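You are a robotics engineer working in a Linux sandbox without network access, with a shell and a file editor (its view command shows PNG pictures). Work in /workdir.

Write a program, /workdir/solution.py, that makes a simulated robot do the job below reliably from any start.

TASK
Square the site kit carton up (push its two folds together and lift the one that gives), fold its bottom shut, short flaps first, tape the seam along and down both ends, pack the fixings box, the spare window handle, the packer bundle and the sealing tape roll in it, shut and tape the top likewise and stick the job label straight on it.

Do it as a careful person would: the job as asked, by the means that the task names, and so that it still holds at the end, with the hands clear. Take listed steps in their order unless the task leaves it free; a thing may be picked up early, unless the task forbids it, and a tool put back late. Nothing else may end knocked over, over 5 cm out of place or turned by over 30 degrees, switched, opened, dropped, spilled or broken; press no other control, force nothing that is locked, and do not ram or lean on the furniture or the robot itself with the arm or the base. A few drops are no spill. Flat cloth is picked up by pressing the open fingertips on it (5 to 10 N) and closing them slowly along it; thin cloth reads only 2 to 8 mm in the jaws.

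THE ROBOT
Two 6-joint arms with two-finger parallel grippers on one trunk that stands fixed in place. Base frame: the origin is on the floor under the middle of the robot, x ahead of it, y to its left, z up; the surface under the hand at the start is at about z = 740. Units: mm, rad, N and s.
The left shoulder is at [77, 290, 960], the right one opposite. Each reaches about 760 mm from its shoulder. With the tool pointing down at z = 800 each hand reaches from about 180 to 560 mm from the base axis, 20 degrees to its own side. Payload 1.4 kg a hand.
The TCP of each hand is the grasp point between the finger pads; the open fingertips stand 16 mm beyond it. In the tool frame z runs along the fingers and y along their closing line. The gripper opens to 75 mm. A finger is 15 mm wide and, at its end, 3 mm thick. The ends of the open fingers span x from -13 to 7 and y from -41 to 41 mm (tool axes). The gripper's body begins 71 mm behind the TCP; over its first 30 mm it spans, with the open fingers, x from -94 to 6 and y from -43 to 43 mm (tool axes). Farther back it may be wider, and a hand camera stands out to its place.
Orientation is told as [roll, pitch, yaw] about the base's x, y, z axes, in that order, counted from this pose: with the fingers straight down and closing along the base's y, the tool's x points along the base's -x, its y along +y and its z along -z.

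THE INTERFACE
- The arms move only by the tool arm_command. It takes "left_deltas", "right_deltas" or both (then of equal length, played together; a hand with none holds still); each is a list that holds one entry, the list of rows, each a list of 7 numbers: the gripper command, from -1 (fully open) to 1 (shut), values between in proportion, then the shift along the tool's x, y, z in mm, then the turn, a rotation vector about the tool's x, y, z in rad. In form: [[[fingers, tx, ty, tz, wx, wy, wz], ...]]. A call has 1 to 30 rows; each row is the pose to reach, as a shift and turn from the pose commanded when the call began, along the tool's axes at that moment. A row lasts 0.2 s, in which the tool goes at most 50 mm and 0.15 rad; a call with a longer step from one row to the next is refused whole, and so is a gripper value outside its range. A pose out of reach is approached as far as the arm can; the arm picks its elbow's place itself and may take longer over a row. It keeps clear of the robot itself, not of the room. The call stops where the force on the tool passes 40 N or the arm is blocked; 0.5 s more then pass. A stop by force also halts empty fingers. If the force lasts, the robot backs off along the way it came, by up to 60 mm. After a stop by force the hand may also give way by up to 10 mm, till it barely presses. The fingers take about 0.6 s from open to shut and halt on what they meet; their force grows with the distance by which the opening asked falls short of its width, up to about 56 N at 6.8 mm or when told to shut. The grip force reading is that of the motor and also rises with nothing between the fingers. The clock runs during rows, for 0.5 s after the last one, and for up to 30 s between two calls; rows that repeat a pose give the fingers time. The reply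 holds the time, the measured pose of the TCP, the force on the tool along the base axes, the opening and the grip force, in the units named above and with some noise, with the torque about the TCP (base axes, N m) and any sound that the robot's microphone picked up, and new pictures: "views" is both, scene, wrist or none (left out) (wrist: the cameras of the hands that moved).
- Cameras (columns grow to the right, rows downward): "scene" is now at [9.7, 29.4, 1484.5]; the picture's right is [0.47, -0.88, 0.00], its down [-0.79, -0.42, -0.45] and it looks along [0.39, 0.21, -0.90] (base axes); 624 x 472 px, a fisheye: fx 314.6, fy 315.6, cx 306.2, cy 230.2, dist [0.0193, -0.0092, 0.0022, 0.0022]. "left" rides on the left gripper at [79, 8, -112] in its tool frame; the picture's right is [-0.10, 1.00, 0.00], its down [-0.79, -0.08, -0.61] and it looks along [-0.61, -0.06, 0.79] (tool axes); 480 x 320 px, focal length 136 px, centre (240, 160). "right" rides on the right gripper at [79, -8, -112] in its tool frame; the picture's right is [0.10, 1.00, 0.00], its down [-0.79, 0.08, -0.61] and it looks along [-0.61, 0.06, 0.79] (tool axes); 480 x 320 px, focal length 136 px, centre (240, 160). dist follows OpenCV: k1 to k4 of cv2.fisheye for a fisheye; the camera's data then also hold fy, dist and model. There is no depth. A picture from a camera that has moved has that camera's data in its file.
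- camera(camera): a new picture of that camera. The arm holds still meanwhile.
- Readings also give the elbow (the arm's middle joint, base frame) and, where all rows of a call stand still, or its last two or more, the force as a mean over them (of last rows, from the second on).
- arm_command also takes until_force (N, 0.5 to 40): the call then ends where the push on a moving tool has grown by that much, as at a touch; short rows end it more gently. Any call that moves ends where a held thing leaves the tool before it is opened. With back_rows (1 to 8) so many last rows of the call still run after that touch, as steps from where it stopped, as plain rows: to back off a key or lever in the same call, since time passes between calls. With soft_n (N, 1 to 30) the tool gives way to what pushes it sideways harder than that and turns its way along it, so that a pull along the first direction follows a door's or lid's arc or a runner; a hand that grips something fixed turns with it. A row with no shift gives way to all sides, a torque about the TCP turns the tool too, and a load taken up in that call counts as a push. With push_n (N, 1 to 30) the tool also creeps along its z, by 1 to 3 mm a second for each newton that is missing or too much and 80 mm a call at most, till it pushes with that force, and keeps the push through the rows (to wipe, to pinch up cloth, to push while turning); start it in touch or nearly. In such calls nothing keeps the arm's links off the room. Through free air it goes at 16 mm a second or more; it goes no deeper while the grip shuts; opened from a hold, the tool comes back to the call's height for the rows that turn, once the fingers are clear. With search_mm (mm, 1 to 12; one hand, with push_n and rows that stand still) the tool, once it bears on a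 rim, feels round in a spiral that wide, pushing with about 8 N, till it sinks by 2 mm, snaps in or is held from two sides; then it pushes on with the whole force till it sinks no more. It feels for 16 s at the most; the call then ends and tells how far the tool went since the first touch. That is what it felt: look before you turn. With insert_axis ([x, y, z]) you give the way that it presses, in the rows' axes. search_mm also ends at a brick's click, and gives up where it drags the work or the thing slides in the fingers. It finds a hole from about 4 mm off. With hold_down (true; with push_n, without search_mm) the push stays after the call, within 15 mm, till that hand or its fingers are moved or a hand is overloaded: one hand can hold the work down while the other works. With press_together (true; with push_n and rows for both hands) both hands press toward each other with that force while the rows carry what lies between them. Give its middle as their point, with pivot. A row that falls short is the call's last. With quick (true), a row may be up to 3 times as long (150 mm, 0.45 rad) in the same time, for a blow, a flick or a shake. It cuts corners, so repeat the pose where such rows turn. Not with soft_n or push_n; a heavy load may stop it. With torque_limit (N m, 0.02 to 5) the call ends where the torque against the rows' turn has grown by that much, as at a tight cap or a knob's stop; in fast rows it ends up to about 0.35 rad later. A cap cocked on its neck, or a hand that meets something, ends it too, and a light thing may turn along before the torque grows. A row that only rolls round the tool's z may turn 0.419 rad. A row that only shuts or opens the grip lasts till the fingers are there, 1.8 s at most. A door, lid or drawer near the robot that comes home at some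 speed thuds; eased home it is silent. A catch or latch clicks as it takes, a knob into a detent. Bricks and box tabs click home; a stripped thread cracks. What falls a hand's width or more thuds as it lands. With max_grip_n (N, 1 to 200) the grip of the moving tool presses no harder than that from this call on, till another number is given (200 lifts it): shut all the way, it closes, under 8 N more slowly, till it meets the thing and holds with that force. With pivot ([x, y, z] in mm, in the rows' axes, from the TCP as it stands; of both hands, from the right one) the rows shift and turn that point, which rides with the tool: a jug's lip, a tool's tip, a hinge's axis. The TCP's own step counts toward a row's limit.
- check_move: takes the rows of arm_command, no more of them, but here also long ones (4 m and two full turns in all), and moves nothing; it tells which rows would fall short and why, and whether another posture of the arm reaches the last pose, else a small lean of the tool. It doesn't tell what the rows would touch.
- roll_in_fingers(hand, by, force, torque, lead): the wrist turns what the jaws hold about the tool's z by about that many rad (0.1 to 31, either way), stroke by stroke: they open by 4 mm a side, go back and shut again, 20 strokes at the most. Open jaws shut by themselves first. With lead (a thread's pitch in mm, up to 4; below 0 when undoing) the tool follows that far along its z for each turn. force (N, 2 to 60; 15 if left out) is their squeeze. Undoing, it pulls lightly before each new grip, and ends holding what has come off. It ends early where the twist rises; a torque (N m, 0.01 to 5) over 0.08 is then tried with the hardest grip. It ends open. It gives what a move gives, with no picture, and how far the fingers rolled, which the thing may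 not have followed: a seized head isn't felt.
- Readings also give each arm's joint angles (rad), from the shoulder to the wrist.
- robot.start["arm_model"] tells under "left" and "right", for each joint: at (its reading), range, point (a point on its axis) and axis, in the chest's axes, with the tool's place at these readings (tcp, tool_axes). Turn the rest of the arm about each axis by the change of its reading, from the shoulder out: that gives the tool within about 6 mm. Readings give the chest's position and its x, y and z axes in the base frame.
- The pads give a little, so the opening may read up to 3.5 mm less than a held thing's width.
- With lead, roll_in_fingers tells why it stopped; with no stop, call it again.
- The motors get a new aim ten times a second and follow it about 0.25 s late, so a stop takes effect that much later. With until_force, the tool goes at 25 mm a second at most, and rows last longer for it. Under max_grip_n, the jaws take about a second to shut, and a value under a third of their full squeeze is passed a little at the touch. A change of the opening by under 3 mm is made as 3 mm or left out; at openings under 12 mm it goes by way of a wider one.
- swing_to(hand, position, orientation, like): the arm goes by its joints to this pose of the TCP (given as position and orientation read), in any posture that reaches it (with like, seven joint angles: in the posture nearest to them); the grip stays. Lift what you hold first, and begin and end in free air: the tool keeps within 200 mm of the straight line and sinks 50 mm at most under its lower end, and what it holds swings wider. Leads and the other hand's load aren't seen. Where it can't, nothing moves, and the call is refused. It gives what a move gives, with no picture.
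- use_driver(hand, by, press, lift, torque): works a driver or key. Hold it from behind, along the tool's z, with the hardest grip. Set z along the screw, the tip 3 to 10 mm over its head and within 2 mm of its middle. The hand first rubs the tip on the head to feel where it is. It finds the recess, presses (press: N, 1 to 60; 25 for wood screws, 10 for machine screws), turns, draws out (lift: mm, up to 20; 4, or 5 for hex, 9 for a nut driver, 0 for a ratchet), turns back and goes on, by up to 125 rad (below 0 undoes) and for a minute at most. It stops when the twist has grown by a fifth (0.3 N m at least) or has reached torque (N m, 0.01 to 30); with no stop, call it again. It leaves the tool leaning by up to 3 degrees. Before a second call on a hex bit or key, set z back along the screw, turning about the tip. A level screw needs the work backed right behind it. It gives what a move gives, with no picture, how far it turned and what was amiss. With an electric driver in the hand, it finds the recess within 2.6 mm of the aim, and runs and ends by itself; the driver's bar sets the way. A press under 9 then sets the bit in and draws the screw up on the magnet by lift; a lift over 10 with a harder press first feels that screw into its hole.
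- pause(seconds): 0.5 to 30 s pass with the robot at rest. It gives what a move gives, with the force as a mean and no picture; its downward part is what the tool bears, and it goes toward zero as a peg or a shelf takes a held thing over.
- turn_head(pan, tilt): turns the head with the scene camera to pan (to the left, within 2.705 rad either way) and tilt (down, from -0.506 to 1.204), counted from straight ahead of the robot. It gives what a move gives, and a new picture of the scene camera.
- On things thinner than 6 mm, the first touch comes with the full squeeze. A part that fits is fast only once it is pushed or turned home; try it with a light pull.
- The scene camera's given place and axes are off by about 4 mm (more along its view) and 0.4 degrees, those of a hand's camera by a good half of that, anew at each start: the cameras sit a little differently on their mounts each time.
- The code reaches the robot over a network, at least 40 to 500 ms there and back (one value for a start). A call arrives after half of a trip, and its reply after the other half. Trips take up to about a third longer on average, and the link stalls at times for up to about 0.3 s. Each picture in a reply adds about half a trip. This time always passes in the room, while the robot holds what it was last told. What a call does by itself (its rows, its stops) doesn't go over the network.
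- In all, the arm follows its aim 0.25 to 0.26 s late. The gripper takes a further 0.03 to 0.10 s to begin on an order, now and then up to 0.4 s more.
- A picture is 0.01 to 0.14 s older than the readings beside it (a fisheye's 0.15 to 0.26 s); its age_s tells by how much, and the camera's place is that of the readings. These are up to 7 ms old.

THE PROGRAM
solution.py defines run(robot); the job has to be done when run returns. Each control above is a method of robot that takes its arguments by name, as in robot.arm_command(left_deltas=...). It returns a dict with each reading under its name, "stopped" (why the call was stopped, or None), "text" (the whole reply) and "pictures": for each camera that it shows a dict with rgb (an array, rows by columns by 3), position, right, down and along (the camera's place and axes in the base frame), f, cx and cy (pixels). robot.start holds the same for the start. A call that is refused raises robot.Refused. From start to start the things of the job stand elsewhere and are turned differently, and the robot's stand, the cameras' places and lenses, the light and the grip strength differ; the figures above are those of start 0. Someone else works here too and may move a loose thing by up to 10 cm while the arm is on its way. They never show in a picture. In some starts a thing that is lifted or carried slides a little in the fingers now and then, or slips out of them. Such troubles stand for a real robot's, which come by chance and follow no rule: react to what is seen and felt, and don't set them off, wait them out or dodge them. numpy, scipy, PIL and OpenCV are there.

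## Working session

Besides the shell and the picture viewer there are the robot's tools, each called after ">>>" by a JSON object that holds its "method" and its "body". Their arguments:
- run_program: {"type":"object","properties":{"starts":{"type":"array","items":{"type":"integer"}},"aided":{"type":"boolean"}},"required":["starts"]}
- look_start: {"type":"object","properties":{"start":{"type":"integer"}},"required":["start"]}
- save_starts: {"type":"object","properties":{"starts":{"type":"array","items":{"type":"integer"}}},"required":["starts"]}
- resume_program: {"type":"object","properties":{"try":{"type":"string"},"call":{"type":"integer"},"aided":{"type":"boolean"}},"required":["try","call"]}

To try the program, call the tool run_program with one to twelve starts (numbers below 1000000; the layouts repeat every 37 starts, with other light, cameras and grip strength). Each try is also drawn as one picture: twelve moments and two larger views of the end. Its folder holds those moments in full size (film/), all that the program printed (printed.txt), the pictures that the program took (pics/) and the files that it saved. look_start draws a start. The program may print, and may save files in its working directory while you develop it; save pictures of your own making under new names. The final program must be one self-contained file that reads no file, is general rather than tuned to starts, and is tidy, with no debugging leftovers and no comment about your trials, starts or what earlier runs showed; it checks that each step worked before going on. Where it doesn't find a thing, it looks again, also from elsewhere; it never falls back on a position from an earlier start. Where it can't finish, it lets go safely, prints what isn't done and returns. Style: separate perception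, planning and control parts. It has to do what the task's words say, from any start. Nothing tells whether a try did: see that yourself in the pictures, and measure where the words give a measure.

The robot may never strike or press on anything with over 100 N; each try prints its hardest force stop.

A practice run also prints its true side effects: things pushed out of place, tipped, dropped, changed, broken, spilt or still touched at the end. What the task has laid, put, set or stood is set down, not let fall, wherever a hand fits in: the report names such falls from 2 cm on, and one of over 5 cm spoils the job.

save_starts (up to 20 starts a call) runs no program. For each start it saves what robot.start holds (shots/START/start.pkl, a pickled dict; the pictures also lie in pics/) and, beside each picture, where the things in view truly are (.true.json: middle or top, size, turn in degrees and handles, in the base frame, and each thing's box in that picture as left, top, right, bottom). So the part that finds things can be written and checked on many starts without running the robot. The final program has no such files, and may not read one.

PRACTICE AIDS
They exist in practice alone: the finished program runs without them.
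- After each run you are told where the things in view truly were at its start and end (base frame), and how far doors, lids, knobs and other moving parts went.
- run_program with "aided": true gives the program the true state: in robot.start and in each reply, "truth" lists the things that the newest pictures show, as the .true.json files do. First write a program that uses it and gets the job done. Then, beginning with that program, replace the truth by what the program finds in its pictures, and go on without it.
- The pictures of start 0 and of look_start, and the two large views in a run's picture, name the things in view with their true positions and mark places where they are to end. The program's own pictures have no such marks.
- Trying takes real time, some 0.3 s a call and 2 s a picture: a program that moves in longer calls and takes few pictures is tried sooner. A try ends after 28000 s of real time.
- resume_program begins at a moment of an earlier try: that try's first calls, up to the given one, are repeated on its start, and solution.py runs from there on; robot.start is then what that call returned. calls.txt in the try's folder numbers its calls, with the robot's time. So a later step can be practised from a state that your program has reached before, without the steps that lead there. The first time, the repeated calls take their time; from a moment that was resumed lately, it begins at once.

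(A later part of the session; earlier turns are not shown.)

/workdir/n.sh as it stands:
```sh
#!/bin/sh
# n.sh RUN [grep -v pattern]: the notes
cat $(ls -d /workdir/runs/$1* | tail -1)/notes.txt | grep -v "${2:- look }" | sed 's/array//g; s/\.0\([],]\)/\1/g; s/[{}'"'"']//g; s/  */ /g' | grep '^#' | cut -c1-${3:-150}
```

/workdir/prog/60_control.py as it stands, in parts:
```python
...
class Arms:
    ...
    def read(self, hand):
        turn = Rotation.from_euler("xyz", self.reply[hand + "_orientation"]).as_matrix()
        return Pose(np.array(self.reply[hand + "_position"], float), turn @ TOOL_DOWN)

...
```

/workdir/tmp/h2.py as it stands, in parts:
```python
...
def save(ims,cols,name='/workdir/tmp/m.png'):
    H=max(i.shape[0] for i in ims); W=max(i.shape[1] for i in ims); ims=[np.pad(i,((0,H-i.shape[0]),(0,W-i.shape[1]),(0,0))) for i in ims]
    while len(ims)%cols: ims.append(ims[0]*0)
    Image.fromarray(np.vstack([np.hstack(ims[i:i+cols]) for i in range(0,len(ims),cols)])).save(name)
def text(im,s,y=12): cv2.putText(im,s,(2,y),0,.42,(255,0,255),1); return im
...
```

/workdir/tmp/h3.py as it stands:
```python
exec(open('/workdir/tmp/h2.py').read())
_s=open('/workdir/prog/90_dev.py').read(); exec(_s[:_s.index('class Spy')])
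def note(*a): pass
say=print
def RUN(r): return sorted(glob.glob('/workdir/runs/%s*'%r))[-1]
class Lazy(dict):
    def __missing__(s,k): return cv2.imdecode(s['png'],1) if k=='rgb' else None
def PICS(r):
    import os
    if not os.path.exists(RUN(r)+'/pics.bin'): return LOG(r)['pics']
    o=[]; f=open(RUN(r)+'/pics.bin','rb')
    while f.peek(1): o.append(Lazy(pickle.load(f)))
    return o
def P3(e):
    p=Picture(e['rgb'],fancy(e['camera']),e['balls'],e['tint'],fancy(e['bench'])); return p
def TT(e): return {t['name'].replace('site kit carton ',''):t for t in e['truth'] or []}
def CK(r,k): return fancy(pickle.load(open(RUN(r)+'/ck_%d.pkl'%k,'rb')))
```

```bash
cd /workdir && sed -n 150,432p prog/40_camera.py
```

```text
    def places(self, solids, further=0.0):
        points = np.vstack([solid.points for solid in solids])
        return points[self.start] + (points[self.end] - points[self.start]) * (self.share + further)


def outward(edges):
    return edges[:, ::-1] * (1, -1) / np.maximum(np.linalg.norm(edges, axis=1)[:, None], 1e-9)


def within(polygon, points, margin):
    normals = outward(np.roll(polygon, -1, axis=0) - polygon)
    return np.all(points @ normals.T - (polygon * normals).sum(1) < margin, axis=1)


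def find_edges(picture, outline, solids, camera, reach):
    """For each point of an outline: the outward normal, the pixel along it where the solid's
    colour ends, and whether it clearly does."""
    pixels = camera.project(outline.places(solids))
    normals = outward(camera.project(outline.places(solids, 0.01)) - pixels)
    steps = np.arange(-reach - 4, reach + 4.1, 0.5)
    lines = pixels[:, None] + normals[:, None] * steps[:, None]
    match = np.zeros(lines.shape[:2], np.float32)
    for k in set(outline.solid):
        mine = outline.solid == k
        match[mine] = sample(picture.colours[solids[k].colour], lines[mine])
    kernel = np.array([[1, 1, 1, 1, 1, 0.5, 0, -0.5, -1, -1, -1, -1, -1]], np.float32) / 5.5
    fall = cv2.filter2D(np.clip(match, 0, 1), -1, kernel)
    best = (fall - 0.35 * (steps / (reach + 2)) ** 2)[:, 8:-8].argmax(axis=1) + 8
    change = np.gradient(sample(picture.rgb, lines), axis=1)
    change = (change ** 2).sum(axis=2) + 8 * ((change - change.mean(2, keepdims=True)) ** 2).sum(axis=2)
    steep, offset = change * np.maximum(-np.gradient(match, axis=1), 0) + 1e-9, steps[best]
    for _ in range(2):
        weights = steep * (np.abs(steps - offset[:, None]) < 2.1)
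        offset = weights @ steps / weights.sum(1)
    return normals, pixels + normals * offset[:, None], fall[np.arange(len(best)), best] > 0.35


Fit = namedtuple("Fit", "values support points")


def fit_outlines(views, guess, spread, reaches):
    """Adjusts values, which are known to about `spread`, until outlines lie on their edges.

    Each view is a picture, a function from the values to its camera and the solids, and the
    other solids about. The support is the share of outline points that end up on an edge,
    of those where an edge can be expected to show.
    """
    guess, spread = np.array(guess, float), np.array(spread, float)
    values = guess.copy()
    for reach in reaches:
        slopes, misses, clear, counts = [], [], [], []
        for picture, scene, others in views:
            camera, solids = scene(values)
            picture.camera = camera
            outline = Outline(picture, solids, others)
            if not len(outline.solid):
                continue
            normals, edges, found = find_edges(picture, outline, solids, camera, reach)
            counts.append(picture.against_bench(outline.places(solids)))
            offsets = []
            for change in (0, *np.diag(spread / 100)):
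                camera, solids = scene(values + change)
                offsets.append(((camera.project(outline.places(solids)) - edges) * normals).sum(1))
            slopes.append((np.array(offsets[1:]) - offsets[0]).T * 100)
            misses.append(offsets[0])
            clear.append(found)
        if not misses:
            return Fit(guess, 0.0, 0)
        slopes, misses, clear = np.vstack(slopes), np.hstack(misses), np.hstack(clear)
        step = np.zeros(len(values))
        for scale in np.geomspace(reach, max(reach / 5, 0.8), 5):
            weights = clear / (1 + ((misses + slopes @ step) / scale) ** 2) ** 2 / (4 + scale ** 2)
            step = np.linalg.solve((slopes.T * weights) @ slopes + np.eye(len(step)),
                                   (guess - values) / spread - (slopes.T * weights) @ misses)
        values, misses = values + step * spread, misses + slopes @ step
    met = clear & (np.abs(misses) < 1.6)
    count = np.sum(met | np.hstack(counts))
    return Fit(values, met.sum() / max(count, 0.65 * len(met)), count)


def solids_of(things):
    return [solid for thing in things for solid in thing.solids()]


def refine(pictures, thing, others, shift=12.0, turn=8.0):
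    """The thing where the pictures show it, from a fair guess, and how well it fits there."""
    def changed(values):
        return Thing(thing.kind, Spot(*values[:3]), tuple(values[3:]))

    def scene(camera):
        return lambda values: (camera, changed(values).solids())

    fold = 2.5 if thing.kind is not LYING else 0.1 if thing.angles[0] < 5 else 8.0
    fit = fit_outlines([(p, scene(p.camera), solids_of(others)) for p in pictures],
                       [*thing.spot, *thing.angles],
                       [shift, shift, 1e-3 if thing.kind.yaws == ROUND else turn] + [fold] * len(thing.angles),
                       (9, 6, 4, 3, 3) if pictures[0].camera.distortion else (15, 9, 6, 4, 3))
    return changed(fit.values), fit


CELL = 4.0


def cast(solids, eye, z, origin, size):
    """Masks, by colour, of the shadows that solids throw from the eye onto a level grid."""
    masks = {}
    for colour, points in solids:
        shadow = eye[:2] + (points[:, :2] - eye[:2]) * (z - eye[2]) / (points[:, 2:] - eye[2])
        hull = cv2.convexHull(np.round((shadow - origin)[:, ::-1] * 16 / CELL).astype(np.int32))
        for mask in masks.values():
            cv2.fillConvexPoly(mask, hull, 0.0, shift=4)
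        cv2.fillConvexPoly(masks.setdefault(colour, np.zeros(size, np.float32)), hull, 1.0, shift=4)
    return masks


def search(picture, thing, others, radius, yaws):
    """The likeliest place of a thing within a radius: its colours, with the bench around them."""
    eye = picture.camera.pose.p
    points = np.vstack([solid.points for solid in thing.solids()])
    z, here = points[:, 2].mean(), np.array(thing.spot[:2])
    half = int((1.25 * np.linalg.norm(points[:, :2] - here, axis=1).max() + 30) / CELL)
    steps = np.arange(-half - int(radius / CELL), half + int(radius / CELL) + 1) * CELL
    grid = level_grid(here[0] + steps, here[1] + steps, z)
    taken = sum(cast(solids_of(others), eye, z, grid[0, 0, :2], grid.shape[:2]).values(),
                np.zeros(grid.shape[:2], np.float32))
    known = picture.shows(grid) & (cv2.dilate(taken, np.ones((3, 3))) == 0)
    pixels = picture.camera.project(grid)

    def seen(colour, otherwise):
        match = np.clip(sample(picture.colours[colour], pixels), 0, 1)
        return np.where(known, match, otherwise).astype(np.float32)

    inside = {colour: seen(colour, 0.25) for colour, _ in thing.solids()}
    around = seen("bench", 0.6)
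    off_bench = overhang(picture.bench, grid[half:-half, half:-half]) > 0
    best = (-1.0, None)
    for yaw in yaws:
        turned = thing.moved(thing.spot._replace(yaw=yaw))
        masks = cast(turned.solids(), eye, z, here - half * CELL, (2 * half + 1,) * 2)
        whole = sum(masks.values())
        ring = cv2.dilate(whole, np.ones((7, 7))) - cv2.dilate(whole, np.ones((3, 3)))
        score = cv2.matchTemplate(around, ring / ring.sum(), cv2.TM_CCORR)
        for colour, mask in masks.items():
            score += 1.5 * cv2.matchTemplate(inside[colour], mask / whole.sum(), cv2.TM_CCORR)
        score[off_bench] = 0
        cell = np.array(np.unravel_index(score.argmax(), score.shape))
        if score.max() > best[0]:
            best = score.max(), Spot(*(here + (cell - int(radius / CELL)) * CELL), yaw)
    return thing.moved(best[1]), best[0] / 2.5


def fit_bench(picture):
    """The bench by its front and left rim; its known size also sets the head camera right."""
    grid = level_grid(np.arange(100, 1100, CELL), np.arange(-900, 760, CELL), TABLE)
    green = sample(picture.colours["bench"], picture.camera.project(grid)) > 0.5
    _, regions = cv2.connectedComponents(cv2.morphologyEx(green.astype(np.uint8), cv2.MORPH_OPEN,
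                                                          np.ones((4, 4))), connectivity=4)
    ahead = regions[np.abs(grid[..., 1]) < 250]
    top = grid[regions == np.bincount(ahead[ahead > 0], minlength=2).argmax()]
    front, left = np.percentile(top[:, 0], 1) - 5, np.percentile(top[:, 1], 99) + 8
    camera = picture.camera

    def scene(values):
        eye = Pose(camera.pose.p + values[3] * UP, rotation([*values[4:], 0]) @ camera.pose.R)
        return camera.at(eye), Thing(BENCH, Spot(*values[:3])).solids()

    guess = [front + BENCH_DEPTH / 2, left - BENCH_WIDTH / 2, 0, 0, 0, 0]
    fit = fit_outlines([(picture, scene, [])], guess, [20, 20, 3, 7, 0.008, 0.008], (12, 8, 5, 3, 3))
    picture.camera = scene(fit.values)[0]
    return Thing(BENCH, Spot(*fit.values[:3])), fit


def fit_hand(hand, sightings, things):
    """A hand's calibration from its pictures of known things.

    A sighting is a picture, the joint readings and the camera's pose on the tool.
    """
    def scene(camera, q, on_tool, solids):
        def seen(values):
            calibration = Calibration.of(values)
            eye = compose(compose(calibration.tool(hand, q), on_tool), calibration.mount)
            return camera.at(eye), solids
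        return seen

    views = [(picture, scene(picture.camera, q, on_tool, thing.solids()),
              solids_of(other for other in things if other is not thing and other.kind is not BENCH))
             for picture, q, on_tool in sightings for thing in things if thing.kind is not LEAFLET]
    fit = fit_outlines(views, np.zeros(15), Calibration.SPREAD, (22, 16, 10, 6, 4, 3))
    return Calibration.of(fit.values), fit


def slots_favour(picture, flat):
    """How much darker the flat carton is where its slots should be than where they would be
    if it lay the other way round."""
    def darkest(x):
        places = np.array([[point(flat.frame, x + dx, side * y, 8) for dx in range(-12, 13, 2)]
                           for side in (-1, 1) for y in range(55, 116, 4)])
        light = sample(picture.light, picture.camera.project(places))[picture.shows(places).all(1)]
        return np.mean(np.median(light, axis=1) - light.min(axis=1)) if len(light) else 0.0

    return darkest(WIDTH - LENGTH / 2) - darkest(LENGTH / 2)


def turned_round(lying):
    """The lying carton with its ends swapped. If it is flat, its other half lies underneath."""
    return lying.moved(Spot(*point(lying.frame, WIDTH * is_flat(lying), 0, 0)[:2], wrap(lying.spot.yaw + 180)))


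def fits(fit):
    return fit.points >= 12 and fit.support >= 0.5


def has_moved(picture, thing, others):
    """Whether the picture suits some other place clearly better. Arms may hide much of the thing."""
    found, fit = refine([picture], thing, others)
    note('confirm',thing.kind.name,np.array(found.spot)-thing.spot,np.array(found.angles),fit.support,fit.points)
    if fit.support > 0.65 and fit.points > 25:
        return not near(found.spot, thing.spot, 11, 5)
    here, elsewhere = (search(picture, thing, others, radius, thing.spot.yaw + np.arange(-turn, turn + 1, 8))[1]
                       for radius, turn in ((8, 0), (110, 32)))
    note('scores',here,elsewhere)
    return elsewhere > here + 0.07


def cover(picture, thing):
    """How much more of the area within a thing's outline has its colours than has not."""
    steps, z = np.arange(-100, 100) * CELL, TABLE + 100
    grid = level_grid(thing.spot.x + steps, thing.spot.y + steps, z)
    masks = cast(thing.solids(), picture.camera.pose.p, z, grid[0, 0, :2], grid.shape[:2])
    known, pixels = picture.shows(grid), picture.camera.project(grid)
    return sum(np.sum(mask * known * (2 * np.clip(sample(picture.colours[colour], pixels), 0, 1) - 1))
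               for colour, mask in masks.items())


def lid_evidence(picture, thing):
    """For a carton whose top should be one flat face: 1 if no part of that is dark, else -1."""
    if thing.kind is not ON_END and not (thing.angles[2:] and min(thing.angles) > 80):
        return 0
    walls = thing.boxes()[0]
    shares = level_grid(np.linspace(-0.85, 0.85, 15), np.linspace(-0.8, 0.8, 11), 1.0).reshape(-1, 3)
    red = sample(picture.rgb, picture.camera.project(walls.centre + shares * walls.half @ walls.axes.T))[:, 0]
    return 1 if np.percentile(red, 8) > 0.8 * np.median(red) else -1


def find(picture, guesses, others, radius, any_way=False):
    """The guess that the picture bears out best, moved by up to a radius, and its support."""
    found = [Choice(0.0, None)]
    for thing in guesses:
        yaws = thing.kind.yaws if any_way else thing.spot.yaw + np.arange(-40, 41, 8)
        score = 1.0
        for reach in (radius, 40) if radius > 200 else (radius,) if radius else ():
            thing, score = search(picture, thing, others, reach, yaws)
        thing, fit = refine([picture], thing, others)
        if fit.support < 0.85:
            thing, fit = max([(thing, fit), *(refine([picture], guess, others) for guess in skewed(thing))],
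                             key=lambda fitted: fitted[1].support)
        note('find',thing.kind.name,radius,np.array(thing.spot),np.array(thing.angles),score,fit.support,fit.points,lid_evidence(picture,thing))
        if fits(fit) and score > 0.45:
            found.append(Choice(fit.support + 0.12 * lid_evidence(picture, thing), thing))
    enough = max(choice.merit for choice in found) - 0.15
    return max((choice for choice in found if choice.merit >= enough),
               key=lambda choice: cover(picture, choice.option) if choice.option else 0)


def tape_share(picture, carton):
    """The share of the seam, and of the strip down the near end, that has the tape's deeper orange."""
    def share(places):
        rows = np.array([[point(rim(carton), x, y, z) for y in (-10, 10, -48, 48)] for x, z in places])
        rgb = sample(picture.rgb / picture.tint, picture.camera.project(rows))
        paleness = rgb[..., 2] / (rgb[..., 0] + 1e-3)
        return np.mean(paleness[:, :2].max(1) < 0.92 * paleness[:, 2:].mean(1))

    return share((x, CARD) for x in range(-100, 101, 10)), share((-TO_END, z) for z in range(-26, -13, 3))


def find_label(picture, frame):
    """Where a label lies that should lie in a level frame, and how well it fits there."""
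    height = frame.p[2] - TABLE
    kind = rigid("label", EITHER_END, cuboid("white", (-LABEL_LENGTH / 2, LABEL_LENGTH / 2),
                                             (-LABEL_WIDTH / 2, LABEL_WIDTH / 2), (height, height + 0.5)))
    return refine([picture], Thing(kind, spot_of(frame)), [], 15.0, 12.0)
```

```bash
cd /workdir && ls runs | tail -12; ./n.sh 082_start311 'tape \|follow\|bend' 190 | grep -i "gun\|TROUBLE\|look" | tail -42 | cut -c1-200
```

```text
082_start304
082_start305
082_start306
082_start308
082_start311
082_start327
082_start349
082_start351
082_start352
082_start353
082_start354
082_start357
#231 look [(leaf, [834, -241, -6]), (cart, [426, 38, -23]), (tape, [628, -609, 23]), (labe, [718, 74, 7]), (fixi, [419, 386, 7]), (wind, [480, 320, -1]), (pack, [501, 259, -3]), (seal, [517,
#249 look [(leaf, [834, -241, -6]), (cart, [424, 40, -22]), (tape, [628, -608, 24]), (labe, [718, 74, 6]), (fixi, [419, 386, 7]), (wind, [480, 320, -1]), (pack, [501, 259, -3]), (seal, [517,
#269 look [(leaf, [834, -241, -6]), (cart, [422, 45, -21]), (tape, [629, -609, 23]), (labe, [718, 74, 6]), (fixi, [419, 386, 7]), (wind, [480, 320, -1]), (pack, [501, 259, -3]), (seal, [517,
#290 look [(leaf, [834, -241, -6]), (cart, [419, 42, -21]), (tape, [629, -609, 23]), (labe, [719, 74, 6]), (fixi, [419, 386, 7]), (wind, [480, 320, -1]), (pack, [501, 259, -3]), (seal, [517,
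#292 look [(leaf, [834, -241, -6]), (cart, [417, 43, -21]), (tape, [628, -609, 23]), (labe, [718, 74, 7]), (fixi, [419, 386, 7]), (wind, [479, 320, -1]), (pack, [501, 259, -3]), (seal, [517,
#314 look [(leaf, [834, -241, -6]), (cart, [417, 43, -21]), (tape, [432, -611, 38]), (labe, [719, 74, 6]), (fixi, [419, 386, 7]), (wind, [479, 320, -1]), (pack, [501, 259, -3]), (seal, [517,
#315 look [(leaf, [834, -241, -6]), (cart, [417, 43, -21]), (tape, [432, -611, 38]), (labe, [718, 74, 6]), (fixi, [419, 386, 7]), (wind, [480, 320, -1]), (pack, [501, 259, -3]), (seal, [517,
#454 look [(leaf, [834, -241, -6]), (cart, [432, 36, -18]), (labe, [718, 74, 6]), (fixi, [419, 386, 7]), (wind, [480, 320, -1]), (pack, [501, 259, -3]), (seal, [517, 379, 5]), (tape, [425, -
#456 look [(leaf, [834, -241, -6]), (cart, [434, 36, -18]), (labe, [717, 74, 7]), (fixi, [419, 386, 7]), (wind, [480, 320, -1]), (pack, [501, 259, -3]), (seal, [517, 379, 5]), (tape, [424, -
#468 look [(leaf, [834, -241, -6]), (cart, [483, 20, -11]), (labe, [719, 74, 6]), (fixi, [419, 386, 7]), (wind, [479, 320, -1]), (pack, [501, 259, -3]), (seal, [517, 379, 5]), (tape, [424, -
#479 look [(leaf, [834, -241, -6]), (cart, [462, 22, -19]), (labe, [718, 74, 7]), (fixi, [419, 386, 7]), (wind, [480, 320, -1]), (pack, [501, 259, -3]), (seal, [517, 379, 5]), (tape, [424, -
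#480 look [(leaf, [834, -241, -6]), (cart, [462, 22, -19]), (labe, [718, 74, 6]), (fixi, [419, 386, 7]), (wind, [480, 320, -1]), (pack, [501, 259, -3]), (seal, [517, 379, 5]), (tape, [424, -
#492 look [(leaf, [834, -241, -6]), (cart, [455, 78, -20]), (labe, [718, 74, 7]), (fixi, [419, 386, 7]), (wind, [480, 320, -1]), (pack, [501, 259, -3]), (seal, [517, 379, 5]), (tape, [424, -
#493 look [(leaf, [834, -241, -6]), (cart, [455, 78, -20]), (labe, [717, 73, 7]), (fixi, [419, 387, 6]), (wind, [480, 320, -1]), (pack, [501, 258, -3]), (seal, [517, 379, 5]), (tape, [424, -
#519 look [(leaf, [834, -241, -6]), (cart, [465, 76, -22]), (labe, [719, 73, 7]), (wind, [480, 320, -1]), (pack, [501, 259, -4]), (seal, [517, 379, 5]), (tape, [424, -610, 40])]
#520 look [(leaf, [834, -241, -6]), (cart, [465, 76, -22]), (labe, [718, 73, 7]), (wind, [480, 320, -1]), (pack, [501, 259, -4]), (seal, [517, 379, 5]), (tape, [424, -610, 40])]
#545 look [(leaf, [834, -241, -6]), (cart, [466, 75, -23]), (labe, [719, 74, 7]), (pack, [501, 258, -4]), (seal, [517, 379, 5]), (tape, [424, -610, 40])]
#546 look [(leaf, [834, -241, -6]), (cart, [466, 75, -23]), (labe, [719, 74, 7]), (pack, [501, 259, -4]), (seal, [517, 379, 5]), (tape, [424, -610, 40])]
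#571 look [(leaf, [834, -241, -6]), (cart, [465, 75, -23]), (labe, [719, 74, 7]), (seal, [517, 379, 5]), (tape, [424, -610, 40])]
#572 look [(leaf, [834, -241, -6]), (cart, [465, 75, -23]), (labe, [719, 74, 7]), (seal, [517, 378, 5]), (tape, [424, -610, 40])]
#599 look [(leaf, [834, -241, -6]), (cart, [465, 75, -23]), (labe, [720, 73, 7]), (tape, [424, -610, 40])]
#611 look [(leaf, [834, -241, -6]), (cart, [453, -36, -22]), (labe, [718, 74, 7]), (tape, [424, -610, 40])]
#647 look [(leaf, [834, -241, -6]), (cart, [447, -34, -22]), (labe, [718, 74, 6]), (tape, [423, -610, 40])]
#648 look [(leaf, [834, -241, -6]), (cart, [447, -34, -22]), (labe, [718, 74, 6]), (tape, [424, -610, 40])]
#666 look [(leaf, [834, -241, -6]), (cart, [447, -35, -22]), (labe, [718, 74, 7]), (tape, [424, -610, 40])]
#685 look [(leaf, [834, -241, -6]), (cart, [447, -35, -21]), (labe, [718, 74, 6]), (tape, [424, -610, 40])]
#706 look [(leaf, [834, -241, -6]), (cart, [450, -34, -21]), (labe, [718, 74, 6]), (tape, [424, -610, 40])]
#708 look [(leaf, [834, -241, -6]), (cart, [449, -34, -21]), (labe, [718, 74, 7]), (tape, [424, -610, 40])]
#709 look [(leaf, [834, -241, -6]), (cart, [449, -34, -21]), (labe, [718, 74, 6]), (tape, [424, -610, 40])]
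#859 look [(leaf, [834, -241, -6]), (cart, [449, -34, -21]), (labe, [719, 74, 7]), (tape, [417, -608, 41])]
#861 look [(leaf, [834, -241, -6]), (cart, [449, -34, -21]), (labe, [718, 74, 7]), (tape, [416, -608, 41])]
#884 look [(leaf, [834, -241, -6]), (cart, [449, -34, -21]), (labe, [718, 74, 6]), (tape, [601, -596, 12])]
#908 look [(leaf, [834, -241, -6]), (cart, [449, -34, -22]), (labe, [718, 74, 6]), (tape, [603, -596, 12])]
#934 look [(leaf, [834, -241, -6]), (cart, [449, -34, -21]), (labe, [719, 74, 7]), (tape, [603, -593, 12])]
#958 look [(leaf, [834, -241, -6]), (cart, [449, -34, -21]), (labe, [719, 74, 7]), (tape, [602, -595, 12])]
#982 look [(leaf, [834, -241, -6]), (cart, [449, -34, -21]), (labe, [718, 74, 7]), (tape, [602, -594, 12])]
#1008 look [(leaf, [834, -241, -6]), (cart, [449, -34, -21]), (labe, [718, 74, 6]), (tape, [603, -595, 12])]
#1033 look [(leaf, [834, -241, -6]), (cart, [449, -34, -21]), (labe, [718, 74, 7]), (tape, [606, -595, 12])]
#1057 look [(leaf, [834, -241, -6]), (cart, [449, -34, -21]), (labe, [718, 74, 6]), (tape, [603, -595, 12])]
#1083 look [(leaf, [834, -241, -6]), (cart, [449, -34, -22]), (labe, [718, 74, 6]), (tape, [607, -595, 12])]
#1106 look [(leaf, [834, -241, -6]), (cart, [449, -34, -21]), (labe, [718, 74, 6]), (tape, [603, -595, 13])]
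#1130 look [(leaf, [834, -241, -6]), (cart, [449, -34, -21]), (labe, [718, 74, 7]), (tape, [602, -596, 12])]
```

```bash
cd /workdir && grep -n "def \|^class " prog/50_plan.py && grep -n "def gun_home" -A45 prog/50_plan.py
```

```text
5:def boxes_of(things):
9:def bench_top(leeway=0.0):
13:def clearance(hand, q, on_tool, boxes, other_arm=None):
21:def route(hand, start, goal, on_tool, boxes, other_arm, margin=30.0):
23:    def room(q):
28:    def free(a, b):
36:    def drawn_back(q, up, back):
64:def viewpoints(hand):
79:def merit(paths, boxes=(), on_tool=SHUT_HAND, room=25.0):
91:def choose(options, merits, enough=1.0):
107:def first_good(choices, enough):
111:def arms_apart(left, right):
116:def joined(*parts):
120:def carried(thing, grasp):
125:def squaring_paths(flat):
126:    def aim(hand, angle):
131:def hold_path(hand, hold):
136:def fit_hold(hold, boxes):
138:    def merits(hand):
152:def fit_flap_hold(carton, spot, boxes):
153:    def merits(hold):
162:def short_flap_paths(carton):
166:def long_flap_paths(carton):
171:def taping_paths(carton):
178:def slope_at_side(carton):
180:    def merits(slope):
187:def label_paths(pinch, feeder):
193:def laying_paths(pinch, carton):
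208:def grip_paths(hand, frame, grasp, height):
213:def packing_merits(carton):
220:def finger_room(thing):
226:def alike(thing):
232:class Planner:
235:    def __init__(self, bench, things):
239:    def obstacles(self, *but):
242:    def around(self, *but):
245:    def grid(self, xs, ys, yaws, first):
249:    def standing_room(self, thing, room=30.0, inside=95.0):
260:    def transfer(self, thing, targets, options, walls=None, hands=tuple(SIDE)):
279:    def parking(self, thing, spots, suits=lambda parked: True, count=60):
281:        def free(parked):
290:    def facing_left_arm(self, xs, ys, turn=0.0):
293:    def store(self, thing):
296:        def order(spot):
304:    def in_the_way(self, thing, margin=0.0):
308:    def askew(self, thing):
313:    def clearing(self):
315:        def away(thing):
318:        def ways():
333:    def into_carton(self, thing):
337:    def packing(self, kind):
348:    def to_hand(self, gun):
351:    def gun_to_hand(self):
353:        def suits(gun):
363:    def gun_home(self, home):
371:    def spot_for(self, thing, merits, spots):
374:        def robust(spot):
389:    def carton_spots(self, yaws, first):
393:    def squaring_spot(self, lying):
395:        def merits(there):
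415:    def drag(self, thing, spot):
417:        def path(press):
420:        def pressing(places):
436:    def passage(self, carton, hold, since=0.0):
443:    def shift(self, carton, hold_for, landings, merits=lambda landed: ()):
445:        def all_merits(landed):
456:    def stand_up(self, lying):
458:        def landing(wanted, merits):
459:            def all_merits(landed):
470:    def by_flap(self, carton, landed):
475:    def carry(self, carton, spot):
477:        def straight(start):
497:    def short_flap_merits(self, carton):
501:    def crease(self, carton, side):
502:        def merits(crease):
509:    def folding_spot(self, carton):
510:        def merits(there):
519:    def taping_spot(self, carton):
522:        def merits(carton):
530:    def packing_spot(self, carton):
531:        def merits(carton):
537:    def tipping_spot(self, carton, tipping):
538:        def merits(there):
544:    def tip_on_end(self, carton):
545:        def onward(on_end):
554:    def tip_upright(self, carton):
559:    def labelling(self, carton):
563:        def merits(pinch):
571:    def labelling_spot(self, carton):
572:        def merits(carton):
363:    def gun_home(self, home):
364-        """A transfer to the gun's own place, or as little short of it as the arm's reach demands."""
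365-        gun, out = self.things[GUN.name], bearing(pose_of(home).p - shoulder("right"))
366-        turn = np.clip(wrap(out - home.yaw), -1, 1)
367-        spots = [Spot(*(pose_of(home).p - short * heading(out))[:2], home.yaw + 0.6 * short * turn)
368-                 for short in (0, 10, 20)]
369-        return self.transfer(gun, [pose_of(spot) for spot in spots], grasps(GUN, True), hands=("right",))
370-
371-    def spot_for(self, thing, merits, spots):
372-        """Where the thing is now if that will do, else the first of the spots that suits well,
373-        even if the thing lands a little off it."""
374-        def robust(spot):
375-            yield from merits(thing.moved(spot))
376-            for off in ((7, 7, 3), (7, -7, -3), (-7, 0, 0)):
377-                yield from (value / 0.6 for value in merits(thing.moved(Spot(*np.add(spot, off)))))
378-
379-        here = choose([thing], merits).merit
380-        if here >= 0.6:
381-            return thing.spot
382-        best = choose(spots, robust)
383-        if best.merit < 0.3:
384-            best = choose(spots, lambda spot: merits(thing.moved(spot)))
385-        if here > 0 and (best.merit < 1.6 * here or near(best.option, thing.spot, 14, 5)):
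386-            return thing.spot
387-        return best.option_or("no place suits the " + thing.kind.name)
388-
389-    def carton_spots(self, yaws, first):
390-        xs = range(max(345, int(self.front) + 60), 520, 15)[:8]
391-        return self.grid(xs, range(-160, 161, 20), yaws, first)
392-
393-    def squaring_spot(self, lying):
394-        """Where the carton can be squared, if it isn't yet, and then stood up, or a stop on the way there."""
395-        def merits(there):
396-            if not is_square(there):
397-                ends = np.array([point(there.frame, *FLAT_FOLDS[hand] - 25 * SIDE[hand] * X) for hand in SIDE])
398-                yield -overhang(self.bench, ends).max() / 10
399-                yield merit(squaring_paths(there), boxes, room=15)
400-                yield self.standing_room(there._replace(angles=(125.0,)), 10)
401-            tube = there._replace(angles=(90.0,))
402-            yield self.passage(tube, FlapHold(tube, ACROSS._replace(x=xs[0]), 1, 0, 0)) + is_square(there)
403-            yield fit_flap_hold(tube, ASLANT, boxes).merit * (1 + 2 * is_square(there))
404-            if there is not lying:
405-                yield self.drag(lying, there.spot).merit
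406-
407-        boxes = self.obstacles("carton")
408-        xs = [x for x in (355, 365, *range(380, 520, 20)) if x >= self.front + 55][:6]
```

```bash
cd /workdir && cat tmp/slips.py; python3 tmp/slips.py 080 | cut -c1-220; ls runs/082_start357; tail -25 runs/082_start357/printed.txt | cut -c1-250
```

```text
exec(open('/workdir/tmp/h3.py').read())
import os
for d in sorted(glob.glob('runs/0[78]*')):
    if int(d[5:8])<int(sys.argv[1]) or not os.path.exists(d+'/log.pkl'): continue
    L=pickle.load(open(d+'/log.pkl','rb')); C=[c for c in L['calls'] if c['name']!='camera']
    F=[c['reply']['right_gripper_force'] for c in C if 19<c['reply']['right_opening']<24 and c['reply']['right_gripper_force']>5]
    grips=sum(' grip tape' in n for n in L['notes']); og=sum(' grip ' in n for n in L['notes'])-grips
    S=[]
    for k,c in enumerate(C):
        s=c['reply'].get('stopped') or ''
        if 'left the tool' in s:
            h='left' if 'left hand' in s else 'right'
            S.append('#%d %s %s z%d op%.1f %s'%(c['n'],h[0],[x.split(':')[0] for x in c['stack'][2:4]],c['reply'][h+'_position'][2],C[k-1]['reply'][h+'_opening'],c['reply'].get('heard') or ''))
    print(d[5:],'F %.0f'%(np.median(F) if F else 0),'gun',grips,'other',og,*S)
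080_start227 F 59 gun 2 other 5
080_start229 F 54 gun 2 other 5
080_start230 F 59 gun 12 other 4
080_start233 F 55 gun 2 other 4
080_start235 F 57 gun 2 other 3
080_start237 F 51 gun 11 other 4
080_start239 F 60 gun 2 other 4
080_start244 F 52 gun 12 other 5
080_start251 F 52 gun 2 other 4
080_start253 F 0 gun 0 other 3
080_start255 F 55 gun 4 other 6 #65 l ['lift', 'pick'] z803 op28.2 
080_start256 F 57 gun 2 other 5
081_start299 F 56 gun 4 other 6
081_start300 F 58 gun 4 other 6
081_start302 F 55 gun 6 other 7 #331 r ['lift', 'pick'] z836 op21.8  #902 r ['travel', 'put'] z883 op21.8 
081_start304 F 59 gun 6 other 9
081_start305 F 52 gun 2 other 7
081_start306 F 57 gun 2 other 8
081_start308 F 0 gun 0 other 5
081_start310 F 52 gun 4 other 3 #282 r ['travel', 'put'] z819 op21.8  #311 r ['travel', 'find_carton'] z892 op21.8  #354 r ['travel', 'find_carton'] z1089 op21.8 thud #377 r ['travel', 'put'] z821 op21.8 
081_start311 F 0 gun 0 other 4
081_start318 F 52 gun 4 other 10 #581 l ['travel', 'pack'] z858 op49.7 
081_start325 F 52 gun 4 other 8 #920 r ['travel', 'put'] z1127 op22.0 thud
081_start327 F 52 gun 3 other 8 #349 r ['lift', 'pick'] z824 op21.8 
082_start304 F 0 gun 0 other 4
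082_start305 F 52 gun 4 other 7
082_start306 F 57 gun 4 other 8
082_start308 F 59 gun 4 other 9
082_start311 F 51 gun 15 other 8
082_start327 F 0 gun 0 other 3
082_start349 F 56 gun 2 other 8
082_start351 F 51 gun 3 other 10 #69 l ['travel', 'put'] z808 op15.5  #327 r ['lift', 'pick'] z824 op21.8  #641 l ['lift', 'pick'] z808 op52.4 
082_start352 F 60 gun 2 other 8 #428 r ['travel', 'put'] z959 op21.7 thud #550 l ['lift', 'pick'] z816 op28.3 
082_start353 F 55 gun 4 other 7
082_start354 F 58 gun 5 other 4 #763 r ['settle', 'go'] z1119 op21.9 thud
082_start357 F 58 gun 2 other 3 #343 r ['settle', 'go'] z1094 op21.8 thud
calls.txt
ck_0.pkl
ck_1.pkl
ck_2.pkl
ck_3.pkl
ck_4.pkl
ck_5.pkl
film
film.png
log.pkl
notes.txt
pics
pics.bin
printed.txt
solution.py
#343 TROUBLE stopped in row 16 (right hand): the held thing left the tool; the commanded pose is now the measured one
#356 TROUBLE the tape gun is not seen
#363 TROUBLE the tape gun is not seen
#370 TROUBLE the tape gun is not seen
#370 FAILED in 6 tape the bottom Trouble('the tape gun is not seen')
  File "solution.py", line 2960, in attempt
```

```bash
cd /workdir && cat tmp/h3.py tmp/f.py tmp/v.py; ./n.sh 082_start357 'tape \[\|bend' 200 | awk -F'[# ]' '$2>=322 && $2<=352' | head -40
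```

```text
exec(open('/workdir/tmp/h2.py').read())
_s=open('/workdir/prog/90_dev.py').read(); exec(_s[:_s.index('class Spy')])
def note(*a): pass
say=print
def RUN(r): return sorted(glob.glob('/workdir/runs/%s*'%r))[-1]
class Lazy(dict):
    def __missing__(s,k): return cv2.imdecode(s['png'],1) if k=='rgb' else None
def PICS(r):
    import os
    if not os.path.exists(RUN(r)+'/pics.bin'): return LOG(r)['pics']
    o=[]; f=open(RUN(r)+'/pics.bin','rb')
    while f.peek(1): o.append(Lazy(pickle.load(f)))
    return o
def P3(e):
    p=Picture(e['rgb'],fancy(e['camera']),e['balls'],e['tint'],fancy(e['bench'])); return p
def TT(e): return {t['name'].replace('site kit carton ',''):t for t in e['truth'] or []}
def CK(r,k): return fancy(pickle.load(open(RUN(r)+'/ck_%d.pkl'%k,'rb')))
exec(open('/workdir/tmp/h3.py').read())
for c in LOG(sys.argv[1])['calls']:
    if int(sys.argv[2])<=c['n']<=int(sys.argv[3]) and c['name']!='camera':
        r=c['reply']; print(c['n'],*[np.round(r[h+k],d).tolist() if d else [int(v) for v in np.round(r[h+k])] for h in (sys.argv[4:] or SIDE) for k,d in (('_position',0),('_force',0))],r.get('heard') or '')
exec(open('/workdir/tmp/h3.py').read())
# v.py RUN sel [cols scale crop]
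r=sys.argv[1]; P=PICS(r); sel=eval('P[%s]'%sys.argv[2]) if ':' in sys.argv[2] else [e for e in P if str(e['n']) in sys.argv[2].split(',')]
cols=int(sys.argv[3]) if len(sys.argv)>3 else 4; S=float(sys.argv[4]) if len(sys.argv)>4 else 1.2
x0,y0,x1,y1=map(int,(sys.argv[5] if len(sys.argv)>5 else '170,90,450,330').split(','))
ims=[]
for e in sel:
    T=TT(e); c=T.get('site kit carton')
    print(e['n'],e['cam'][0],c and (c['centre'],c['yaw'],c.get('tilt')),' '.join('%s=%s'%(''.join(w[0] for w in k.split()),t['now']) for k,t in T.items() if 'now' in t))
    im=e['rgb'][y0:y1,x0:x1] if e['cam']=='scene' else cv2.resize(e['rgb'],(x1-x0,(x1-x0)*2//3),interpolation=cv2.INTER_AREA)
    ims.append(text(cv2.resize(np.ascontiguousarray(im),None,fx=S,fy=S,interpolation=cv2.INTER_CUBIC),str(e['n'])))
save(ims,cols)
#327 felt [0. 1. 0.] 3.59
#339 felt [-0. -0. -1.] 7.42
#343 TROUBLE stopped in row 16 (right hand): the held thing left the tool; the commanded pose is now the measured one
#352 find carton 0 [434. -30. -18.4] [88. 88. 53.1 53.9] 1.00 0.83 190 0
#352 find tape gun 0 [627.2 -57.4 8.9] [] 1.00 0.38 13 0
#352 find tape gun 130 [ 693. -181.5 -159. ] [] 0.54322517 0.14 64 0
#352 find tape gun 660 [517.8 417.9 69.7] [] 0.6287017 0.06 40 0
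```

```bash
cd /workdir && python3 tmp/v.py 082_start357 352,353,354,355 2 1.0 0,0,624,472 | cut -c1-200; ls runs/082_start357/film; python3 tmp/f.py 082_start357 338 351 right
```

```text
352 s None 
354 s None 
00_0s.png
01_102s.png
02_224s.png
03_462s.png
04_560s.png
05_644s.png
06_712s.png
07_802s.png
08_835s.png
09_844s.png
10_850s.png
11_853s.png
338 [517, -72, 1126] [3, 1, -2] 
339 [514, -72, 1126] [4, -1, -2] 
340 [510, -74, 1132] [0, -1, -5] 
341 [569, -92, 1150] [-4, 1, -6] 
343 [588, -92, 1094] [0, 1, 0] thud
344 [592, -90, 1127] [-2, 1, -2] 
345 [592, -90, 1128] [1, 0, -1] 
346 [592, -90, 1128] [0, 0, -1] 
347 [592, -90, 1129] [0, 0, -2] 
348 [592, -90, 1130] [0, 0, 0] 
349 [592, -90, 1129] [0, 0, 0] 
350 [129, -585, 1009] [2, -4, 1] 
351 [129, -586, 1009] [1, -2, 1] 
```

View /workdir/tmp/m.png

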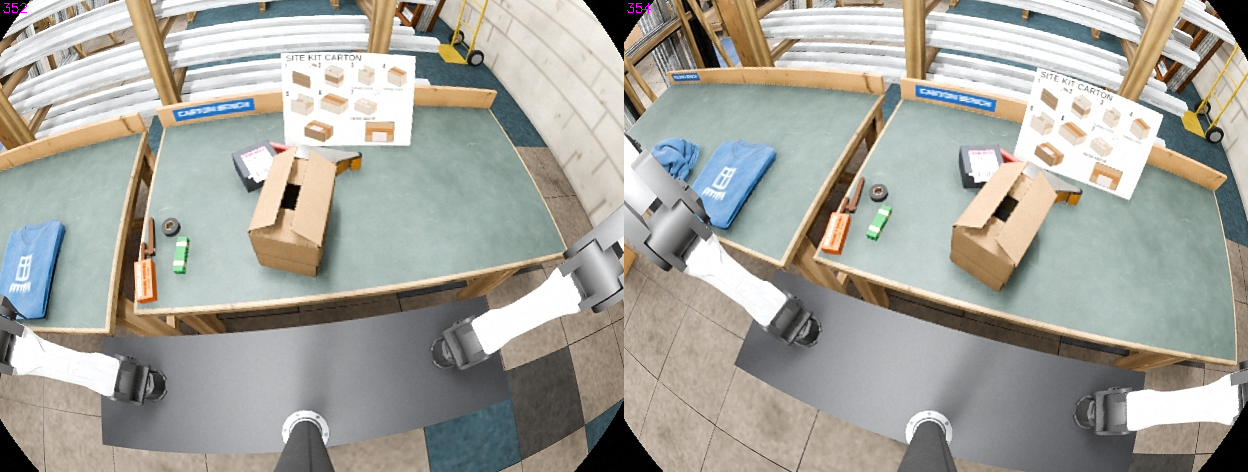

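```bash
cd /workdir && sed -n 95,168p prog/30_things.py; grep -n "GRIPS\b" -A12 prog/45_moves.py | sed -n 1,75p
```

```text
BENCH_DEPTH, BENCH_WIDTH = 691.0, 1329.0
BENCH = rigid("bench", FACING, cuboid("bench", (-BENCH_DEPTH / 2, BENCH_DEPTH / 2),
                                   (-BENCH_WIDTH / 2, BENCH_WIDTH / 2), (-0.1, 0)))


class Thing(namedtuple("Thing", "kind spot angles", defaults=[()])):
    """A thing at its place on the bench, with the angles of its folds if it has any."""

    @property
    def frame(self):
        return pose_of(self.spot)

    def solids(self):
        p, R = self.frame
        return [Solid(colour, p + points @ R.T) for colour, points in self.kind.build(*self.angles)]

    def boxes(self):
        return [block(self.frame, points.min(0), points.max(0))
                for _, points in self.kind.build(*self.angles)]

    def balls(self):
        return np.vstack([fill(box, 25.0) for box in self.boxes()])

    def moved(self, spot):
        return self._replace(spot=spot)


def rim(carton):
    """The frame in the middle of a standing carton, at the height of its long flaps' hinges."""
    return pose_of(carton.spot, TABLE + WALL_MIDDLE[carton.kind] + HEIGHT / 2)


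def is_flat(thing):
    return thing.kind is LYING and thing.angles[0] < 12


def is_square(carton):
    return carton.kind is not LYING or carton.angles[0] > 86


def uncreased(carton):
    """The sides whose long flaps still stand straight."""
    return [side for side, angle in zip((1, -1), carton.angles[2:]) if angle < 11]


def skewed(thing):
    """The lying tube with its walls leaning otherwise under the same top."""
    angles = (45.0, 60.0, 75.0, 90.0, 110.0) if thing.kind is LYING and not is_flat(thing) else ()
    return [Thing(LYING, Spot(*point(thing.frame, WIDTH * (cos(thing.angles[0]) - cos(angle)), 0, 0)[:2],
                              thing.spot.yaw), (angle,)) for angle in angles]


def reshaped(thing):
    """The other shapes that a carton may have taken: it may be skewed or toppled, and its long
    flaps may stand otherwise."""
    pairs = [*itertools.product((0.0, 25.0, 53.0), repeat=2), SHUT[2:]]
    if thing.kind is LYING or thing.kind is UPSIDE_DOWN and max(thing.angles) < 11:
        return [Thing(UPSIDE_DOWN, thing.spot, OPEN),
                *(Thing(LYING, thing.spot, (angle,)) for angle in (2.0, 35.0, 90.0))]
    return [thing._replace(angles=(*thing.angles[:2], *pair)) for pair in pairs if thing.angles]


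def open_walls(carton):
    """The walls of the upright carton with their open flaps, as boxes."""
    top = TO_SHUT_FACE + TO_FLAP_EDGES
    return [block(carton.frame, s * np.array(low), s * np.array(high) + top * UP) for s in (-1, 1)
            for low, high in (((LENGTH / 2, -TO_SIDE, 0), (TO_END, TO_SIDE, 0)),
                              ((-TO_END, WIDTH / 2, 0), (TO_END, TO_SIDE, 0)))]


def overhang(bench, points):
    """How far points lie beyond the bench's green top; below 0 inside it."""
    local = np.abs((points - bench.frame.p) @ bench.frame.R)
    return np.maximum(local[..., 0] - BENCH_DEPTH / 2, local[..., 1] - BENCH_WIDTH / 2)
241:GRIPS = {FIXINGS: Grip(50.0, (0, -18, 18, -36, 36), 0.0, 16.0, 7.0, 16.0, 20.0, 1.5),
242-         HANDLE: Grip(13.0, (18, 36, 52), -7.0, 9.0, 3.0, 24.0, 45.0, 1.5),
243-         BUNDLE: Grip(29.0, (0, -18, 18, -34, 34), 0.0, 12.0, 7.0, 18.0, 25.0, 0.6),
244-         ROLL: Grip(54.0, (0,), 0.0, 10.0, 6.0, 0.0, 18.0, 0.4),
245-         GUN: Grip(23.0, (-62,), -16.5, 29.0, 10.0, 45.0, 200.0, 5.3)}
246-HOVER = 60.0
247-
248-
249-def lean_of(pose):
250-    """The sine of the angle between the jaws' closing line and the level."""
251-    return abs(pose.R[2, 1])
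252-
253-
--
255:    return min(GRIPS[kind].width + 22 + 30 * lean_of(grasp), WIDE_OPEN)
256-
257-
258-def above(pose, height):
259-    """Over a pose. Low down, leaning jaws back off so that what lies between them stays clear.
260-    High up, a tool that points straight down is pitched out to spare the wrist."""
261-    if height <= HOVER:
262-        way = UP - pose.R[2, 1] * pose.R[:, 1]
263-        return Pose(pose.p + height * way / way[2], pose.R)
264-    pitch = np.interp(height, (HOVER, 150), (0, 16)) if abs(pose.R[2, 0]) < 0.1 else 0
265-    return Pose(pose.p + height * UP, pose.R @ about_y(-pitch))
266-
267-
--
272:    grip, found = GRIPS[kind], []
273-    tilts = (0, -15, 15, -30, 30, -45, 45, -60, 60) if loose else (0, -9, 9, -18, 18, -28, 28, -40, 40)
274-    leans = np.linspace(-grip.lean, grip.lean, 2 * math.ceil(grip.lean / 12) + 1) if loose else (0,)
275-    for tilt, lean in sorted(itertools.product(tilts, leans), key=lambda pair: abs(pair[0]) + 3 * abs(pair[1])):
276-        for x, turn in itertools.product(grip.xs, (0, 180)):
277-            R = about_x(lean) @ about_y(tilt) @ about_z(turn) @ TOOL_DOWN
278-            tips = np.array([(edge, side * (grip.width / 2 + 5), 16) for edge in (-13, 7) for side in (-1, 1)])
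279-            z = grip.above - (tips @ R[2]).min()
280-            found.append(Pose(np.array([x, grip.y - (z - grip.z) * sin(lean) / cos(lean), z]), R))
281-    return found
282-
283-
284-# What lies in the carton has to stay below or between the swings of the short flaps. For each
--
297:    return [compose(carton.frame, Pose(np.array([x, across, FLOOR + height + GRIPS[kind].width / 2 * sin(lean)]),
298-                                       about_x(math.copysign(lean, across))))
299-            for lean in ((0,) if kind is HANDLE else (8, 12, 16)) for x in xs]
300-
301-
302-# Dragging: shut fingertips press on a thing, pitched away from the shoulder, and slide it.
303-
304-Press = namedtuple("Press", "hand place pitch roll")
305-
306-
307-def pressing_on(press, spot, up=0.0, down=0.0):
308-    place = point(pose_of(spot), *press.place) + up * UP
309-    out = heading(bearing(place - shoulder(press.hand)))
--
316:        grip, top = GRIPS[thing.kind], max(points[:, 2].max() for _, points in thing.kind.build())
317-        return [{hand: (x, grip.y, top)} for hand in SIDE for x in grip.xs]
318-    if not is_flat(thing):
319-        middle = np.mean(folds(thing.angles[0])[1::2], axis=0) + CARD * UP
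320-        return [{hand: middle - SIDE[hand] * half * X for hand in SIDE} for half in (85, 65)]
321-    yaw, middle = (thing.spot.yaw + spot.yaw) / 2, np.array([WIDTH / 2, 0, 2 * CARD])
322-    return [{hand: np.clip(middle + SIDE[hand] * half * heading(90 - yaw + skew) - nearer * heading(-yaw),
323-                           (-95, -105, 0), (245, 105, 9)) for hand in SIDE}
324-            for half, nearer, skew in ((125, 0, 0), (150, 20, 0), (165, 40, 10), (165, 40, 25), (125, 40, -20))]
325-
326-
327-# Labelling: one hand pinches the label's free end and lays it, the other presses it on.
328-
```

```bash
cd /workdir && python3 - <<'E'
exec(open('/workdir/tmp/h3.py').read())
ims=[]
for r,n in (('082_start357',343),('082_start352',428),('082_start354',763),('081_start325',920),('081_start310',354),('081_start302',902)):
    e=[e for e in PICS(r) if e['n']>n and e['cam']=='scene'][0]
    im=e['rgb'][90:330,170:570]
    ims.append(text(cv2.resize(np.ascontiguousarray(im),None,fx=1.5,fy=1.5,interpolation=cv2.INTER_CUBIC),r[-3:]+' '+str(e['n'])))
save(ims,3)
E
```

```text
Traceback (most recent call last):
  File "<stdin>", line 4, in <module>
IndexError: list index out of range
```

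View /workdir/tmp/m.png

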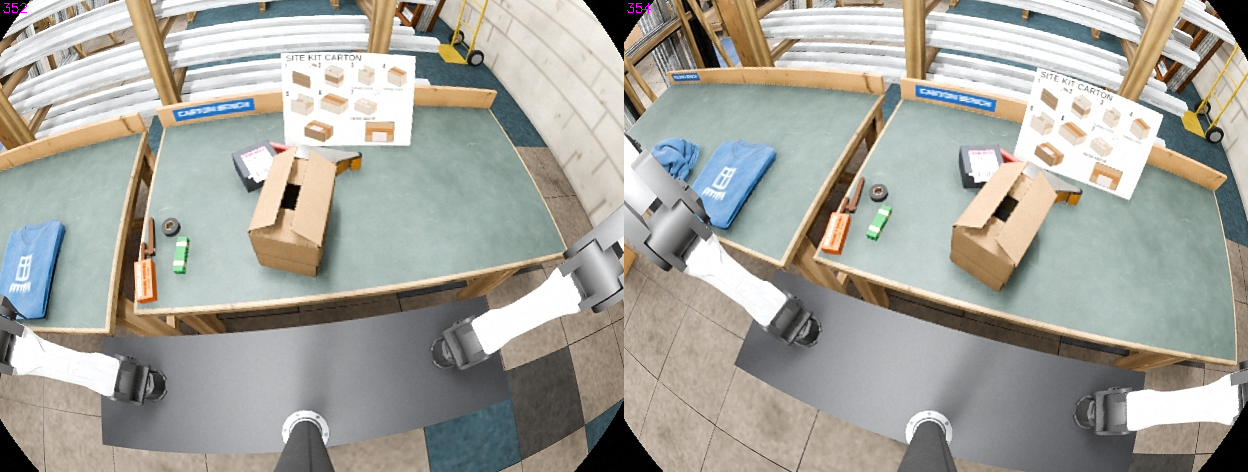

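```bash
cd /workdir && sed -n 60,94p prog/30_things.py; python3 - <<'E'
exec(open('/workdir/tmp/h3.py').read())
ims=[]
for r,n in (('082_start352',428),('082_start354',763),('081_start325',920),('081_start310',354),('081_start302',902),('082_start351',641)):
    e=[e for e in PICS(r) if e['n']>n and e['cam']=='scene']
    if not e: print('none',r); continue
    e=e[0]
    im=e['rgb'][90:330,130:570]
    ims.append(text(cv2.resize(np.ascontiguousarray(im),None,fx=1.4,fy=1.4,interpolation=cv2.INTER_CUBIC),r[-3:]+' '+str(e['n'])))
save(ims,3)
E
```

```text
        solids.append(Solid("warm", hinge + (CORNERS + (1, 0, 1))
                            @ np.array([FLAP / 2 * along, wide * across, CARD / 2 * face])))
    return solids


TO_FLAP_EDGES, TO_SHUT_FACE = HEIGHT / 2 + FLAP + 1.5, HEIGHT / 2 + CARD  # from the walls' middle
TO_END, TO_SIDE = LENGTH / 2 + CARD, WIDTH / 2 + CARD
LYING = Kind("carton", lying_carton, ANY_WAY)
UPSIDE_DOWN = Kind("carton", functools.partial(standing_carton, TO_FLAP_EDGES), EITHER_END)
ON_END = rigid("carton", range(-90, 90, 10),
               cuboid("warm", (-TO_FLAP_EDGES, TO_SHUT_FACE), (-TO_SIDE, TO_SIDE), (0, 2 * TO_END)))
UPRIGHT = Kind("carton", functools.partial(standing_carton, TO_SHUT_FACE), EITHER_END)
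WALL_MIDDLE = {UPSIDE_DOWN: TO_FLAP_EDGES, UPRIGHT: TO_SHUT_FACE}
OPEN, SHUT = (0.0,) * 4, (90.0,) * 4

FIXINGS = rigid("fixings box", EITHER_END, cuboid("warm", (-55, 55), (-25, 25), (0, 32)))
HANDLE = rigid("window handle", ANY_WAY,
               cuboid("warm", (-71, -7), (10, 20), (0, 18)),
               cuboid("warm", (-46, -31), (-6, 10), (2, 16)),
               prism("warm", [(-48, -5), (-47, -19), (60, -11), (71, -5), (58, 1)], 0, 18))
BUNDLE = rigid("packer bundle", EITHER_END, cuboid("green", (-50, 50), (-14.5, 14.5), (0, 24)))
ROLL = rigid("sealing tape roll", ROUND, drum("dark", 0, 0, 27, (0, 20)))
CONTENTS = (FIXINGS, HANDLE, BUNDLE, ROLL)
GUN = rigid("tape gun", ANY_WAY,
            cuboid("red", (-153, -28), (-28, -5), (14, 44)),
            drum("warm", 31.5, 7, 55, (5, 55)),
            drum("dark", 141.5, -50.5, 12, (4, 56)))
FEEDER = rigid("label feeder", ANY_WAY,
               cuboid("dark", (-23, 84), (-59, 59), (0, FEEDER_HEIGHT - 1)),
               cuboid("white", (-LABEL_LENGTH / 2, LABEL_LENGTH / 2),
                      (-LABEL_WIDTH / 2, LABEL_WIDTH / 2), (FEEDER_HEIGHT - 1, FEEDER_HEIGHT)))
LEAFLET = rigid("leaflet", FACING,
                cuboid("white", (-96, 96), (-210, 210), (0, 3)),
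                Solid("white", np.array([(x + thick, y, z) for x, z in ((-96, 0), (40, 265))
                                         for y in (-210, 210) for thick in (0, 4)], float)))
none 082_start354
```

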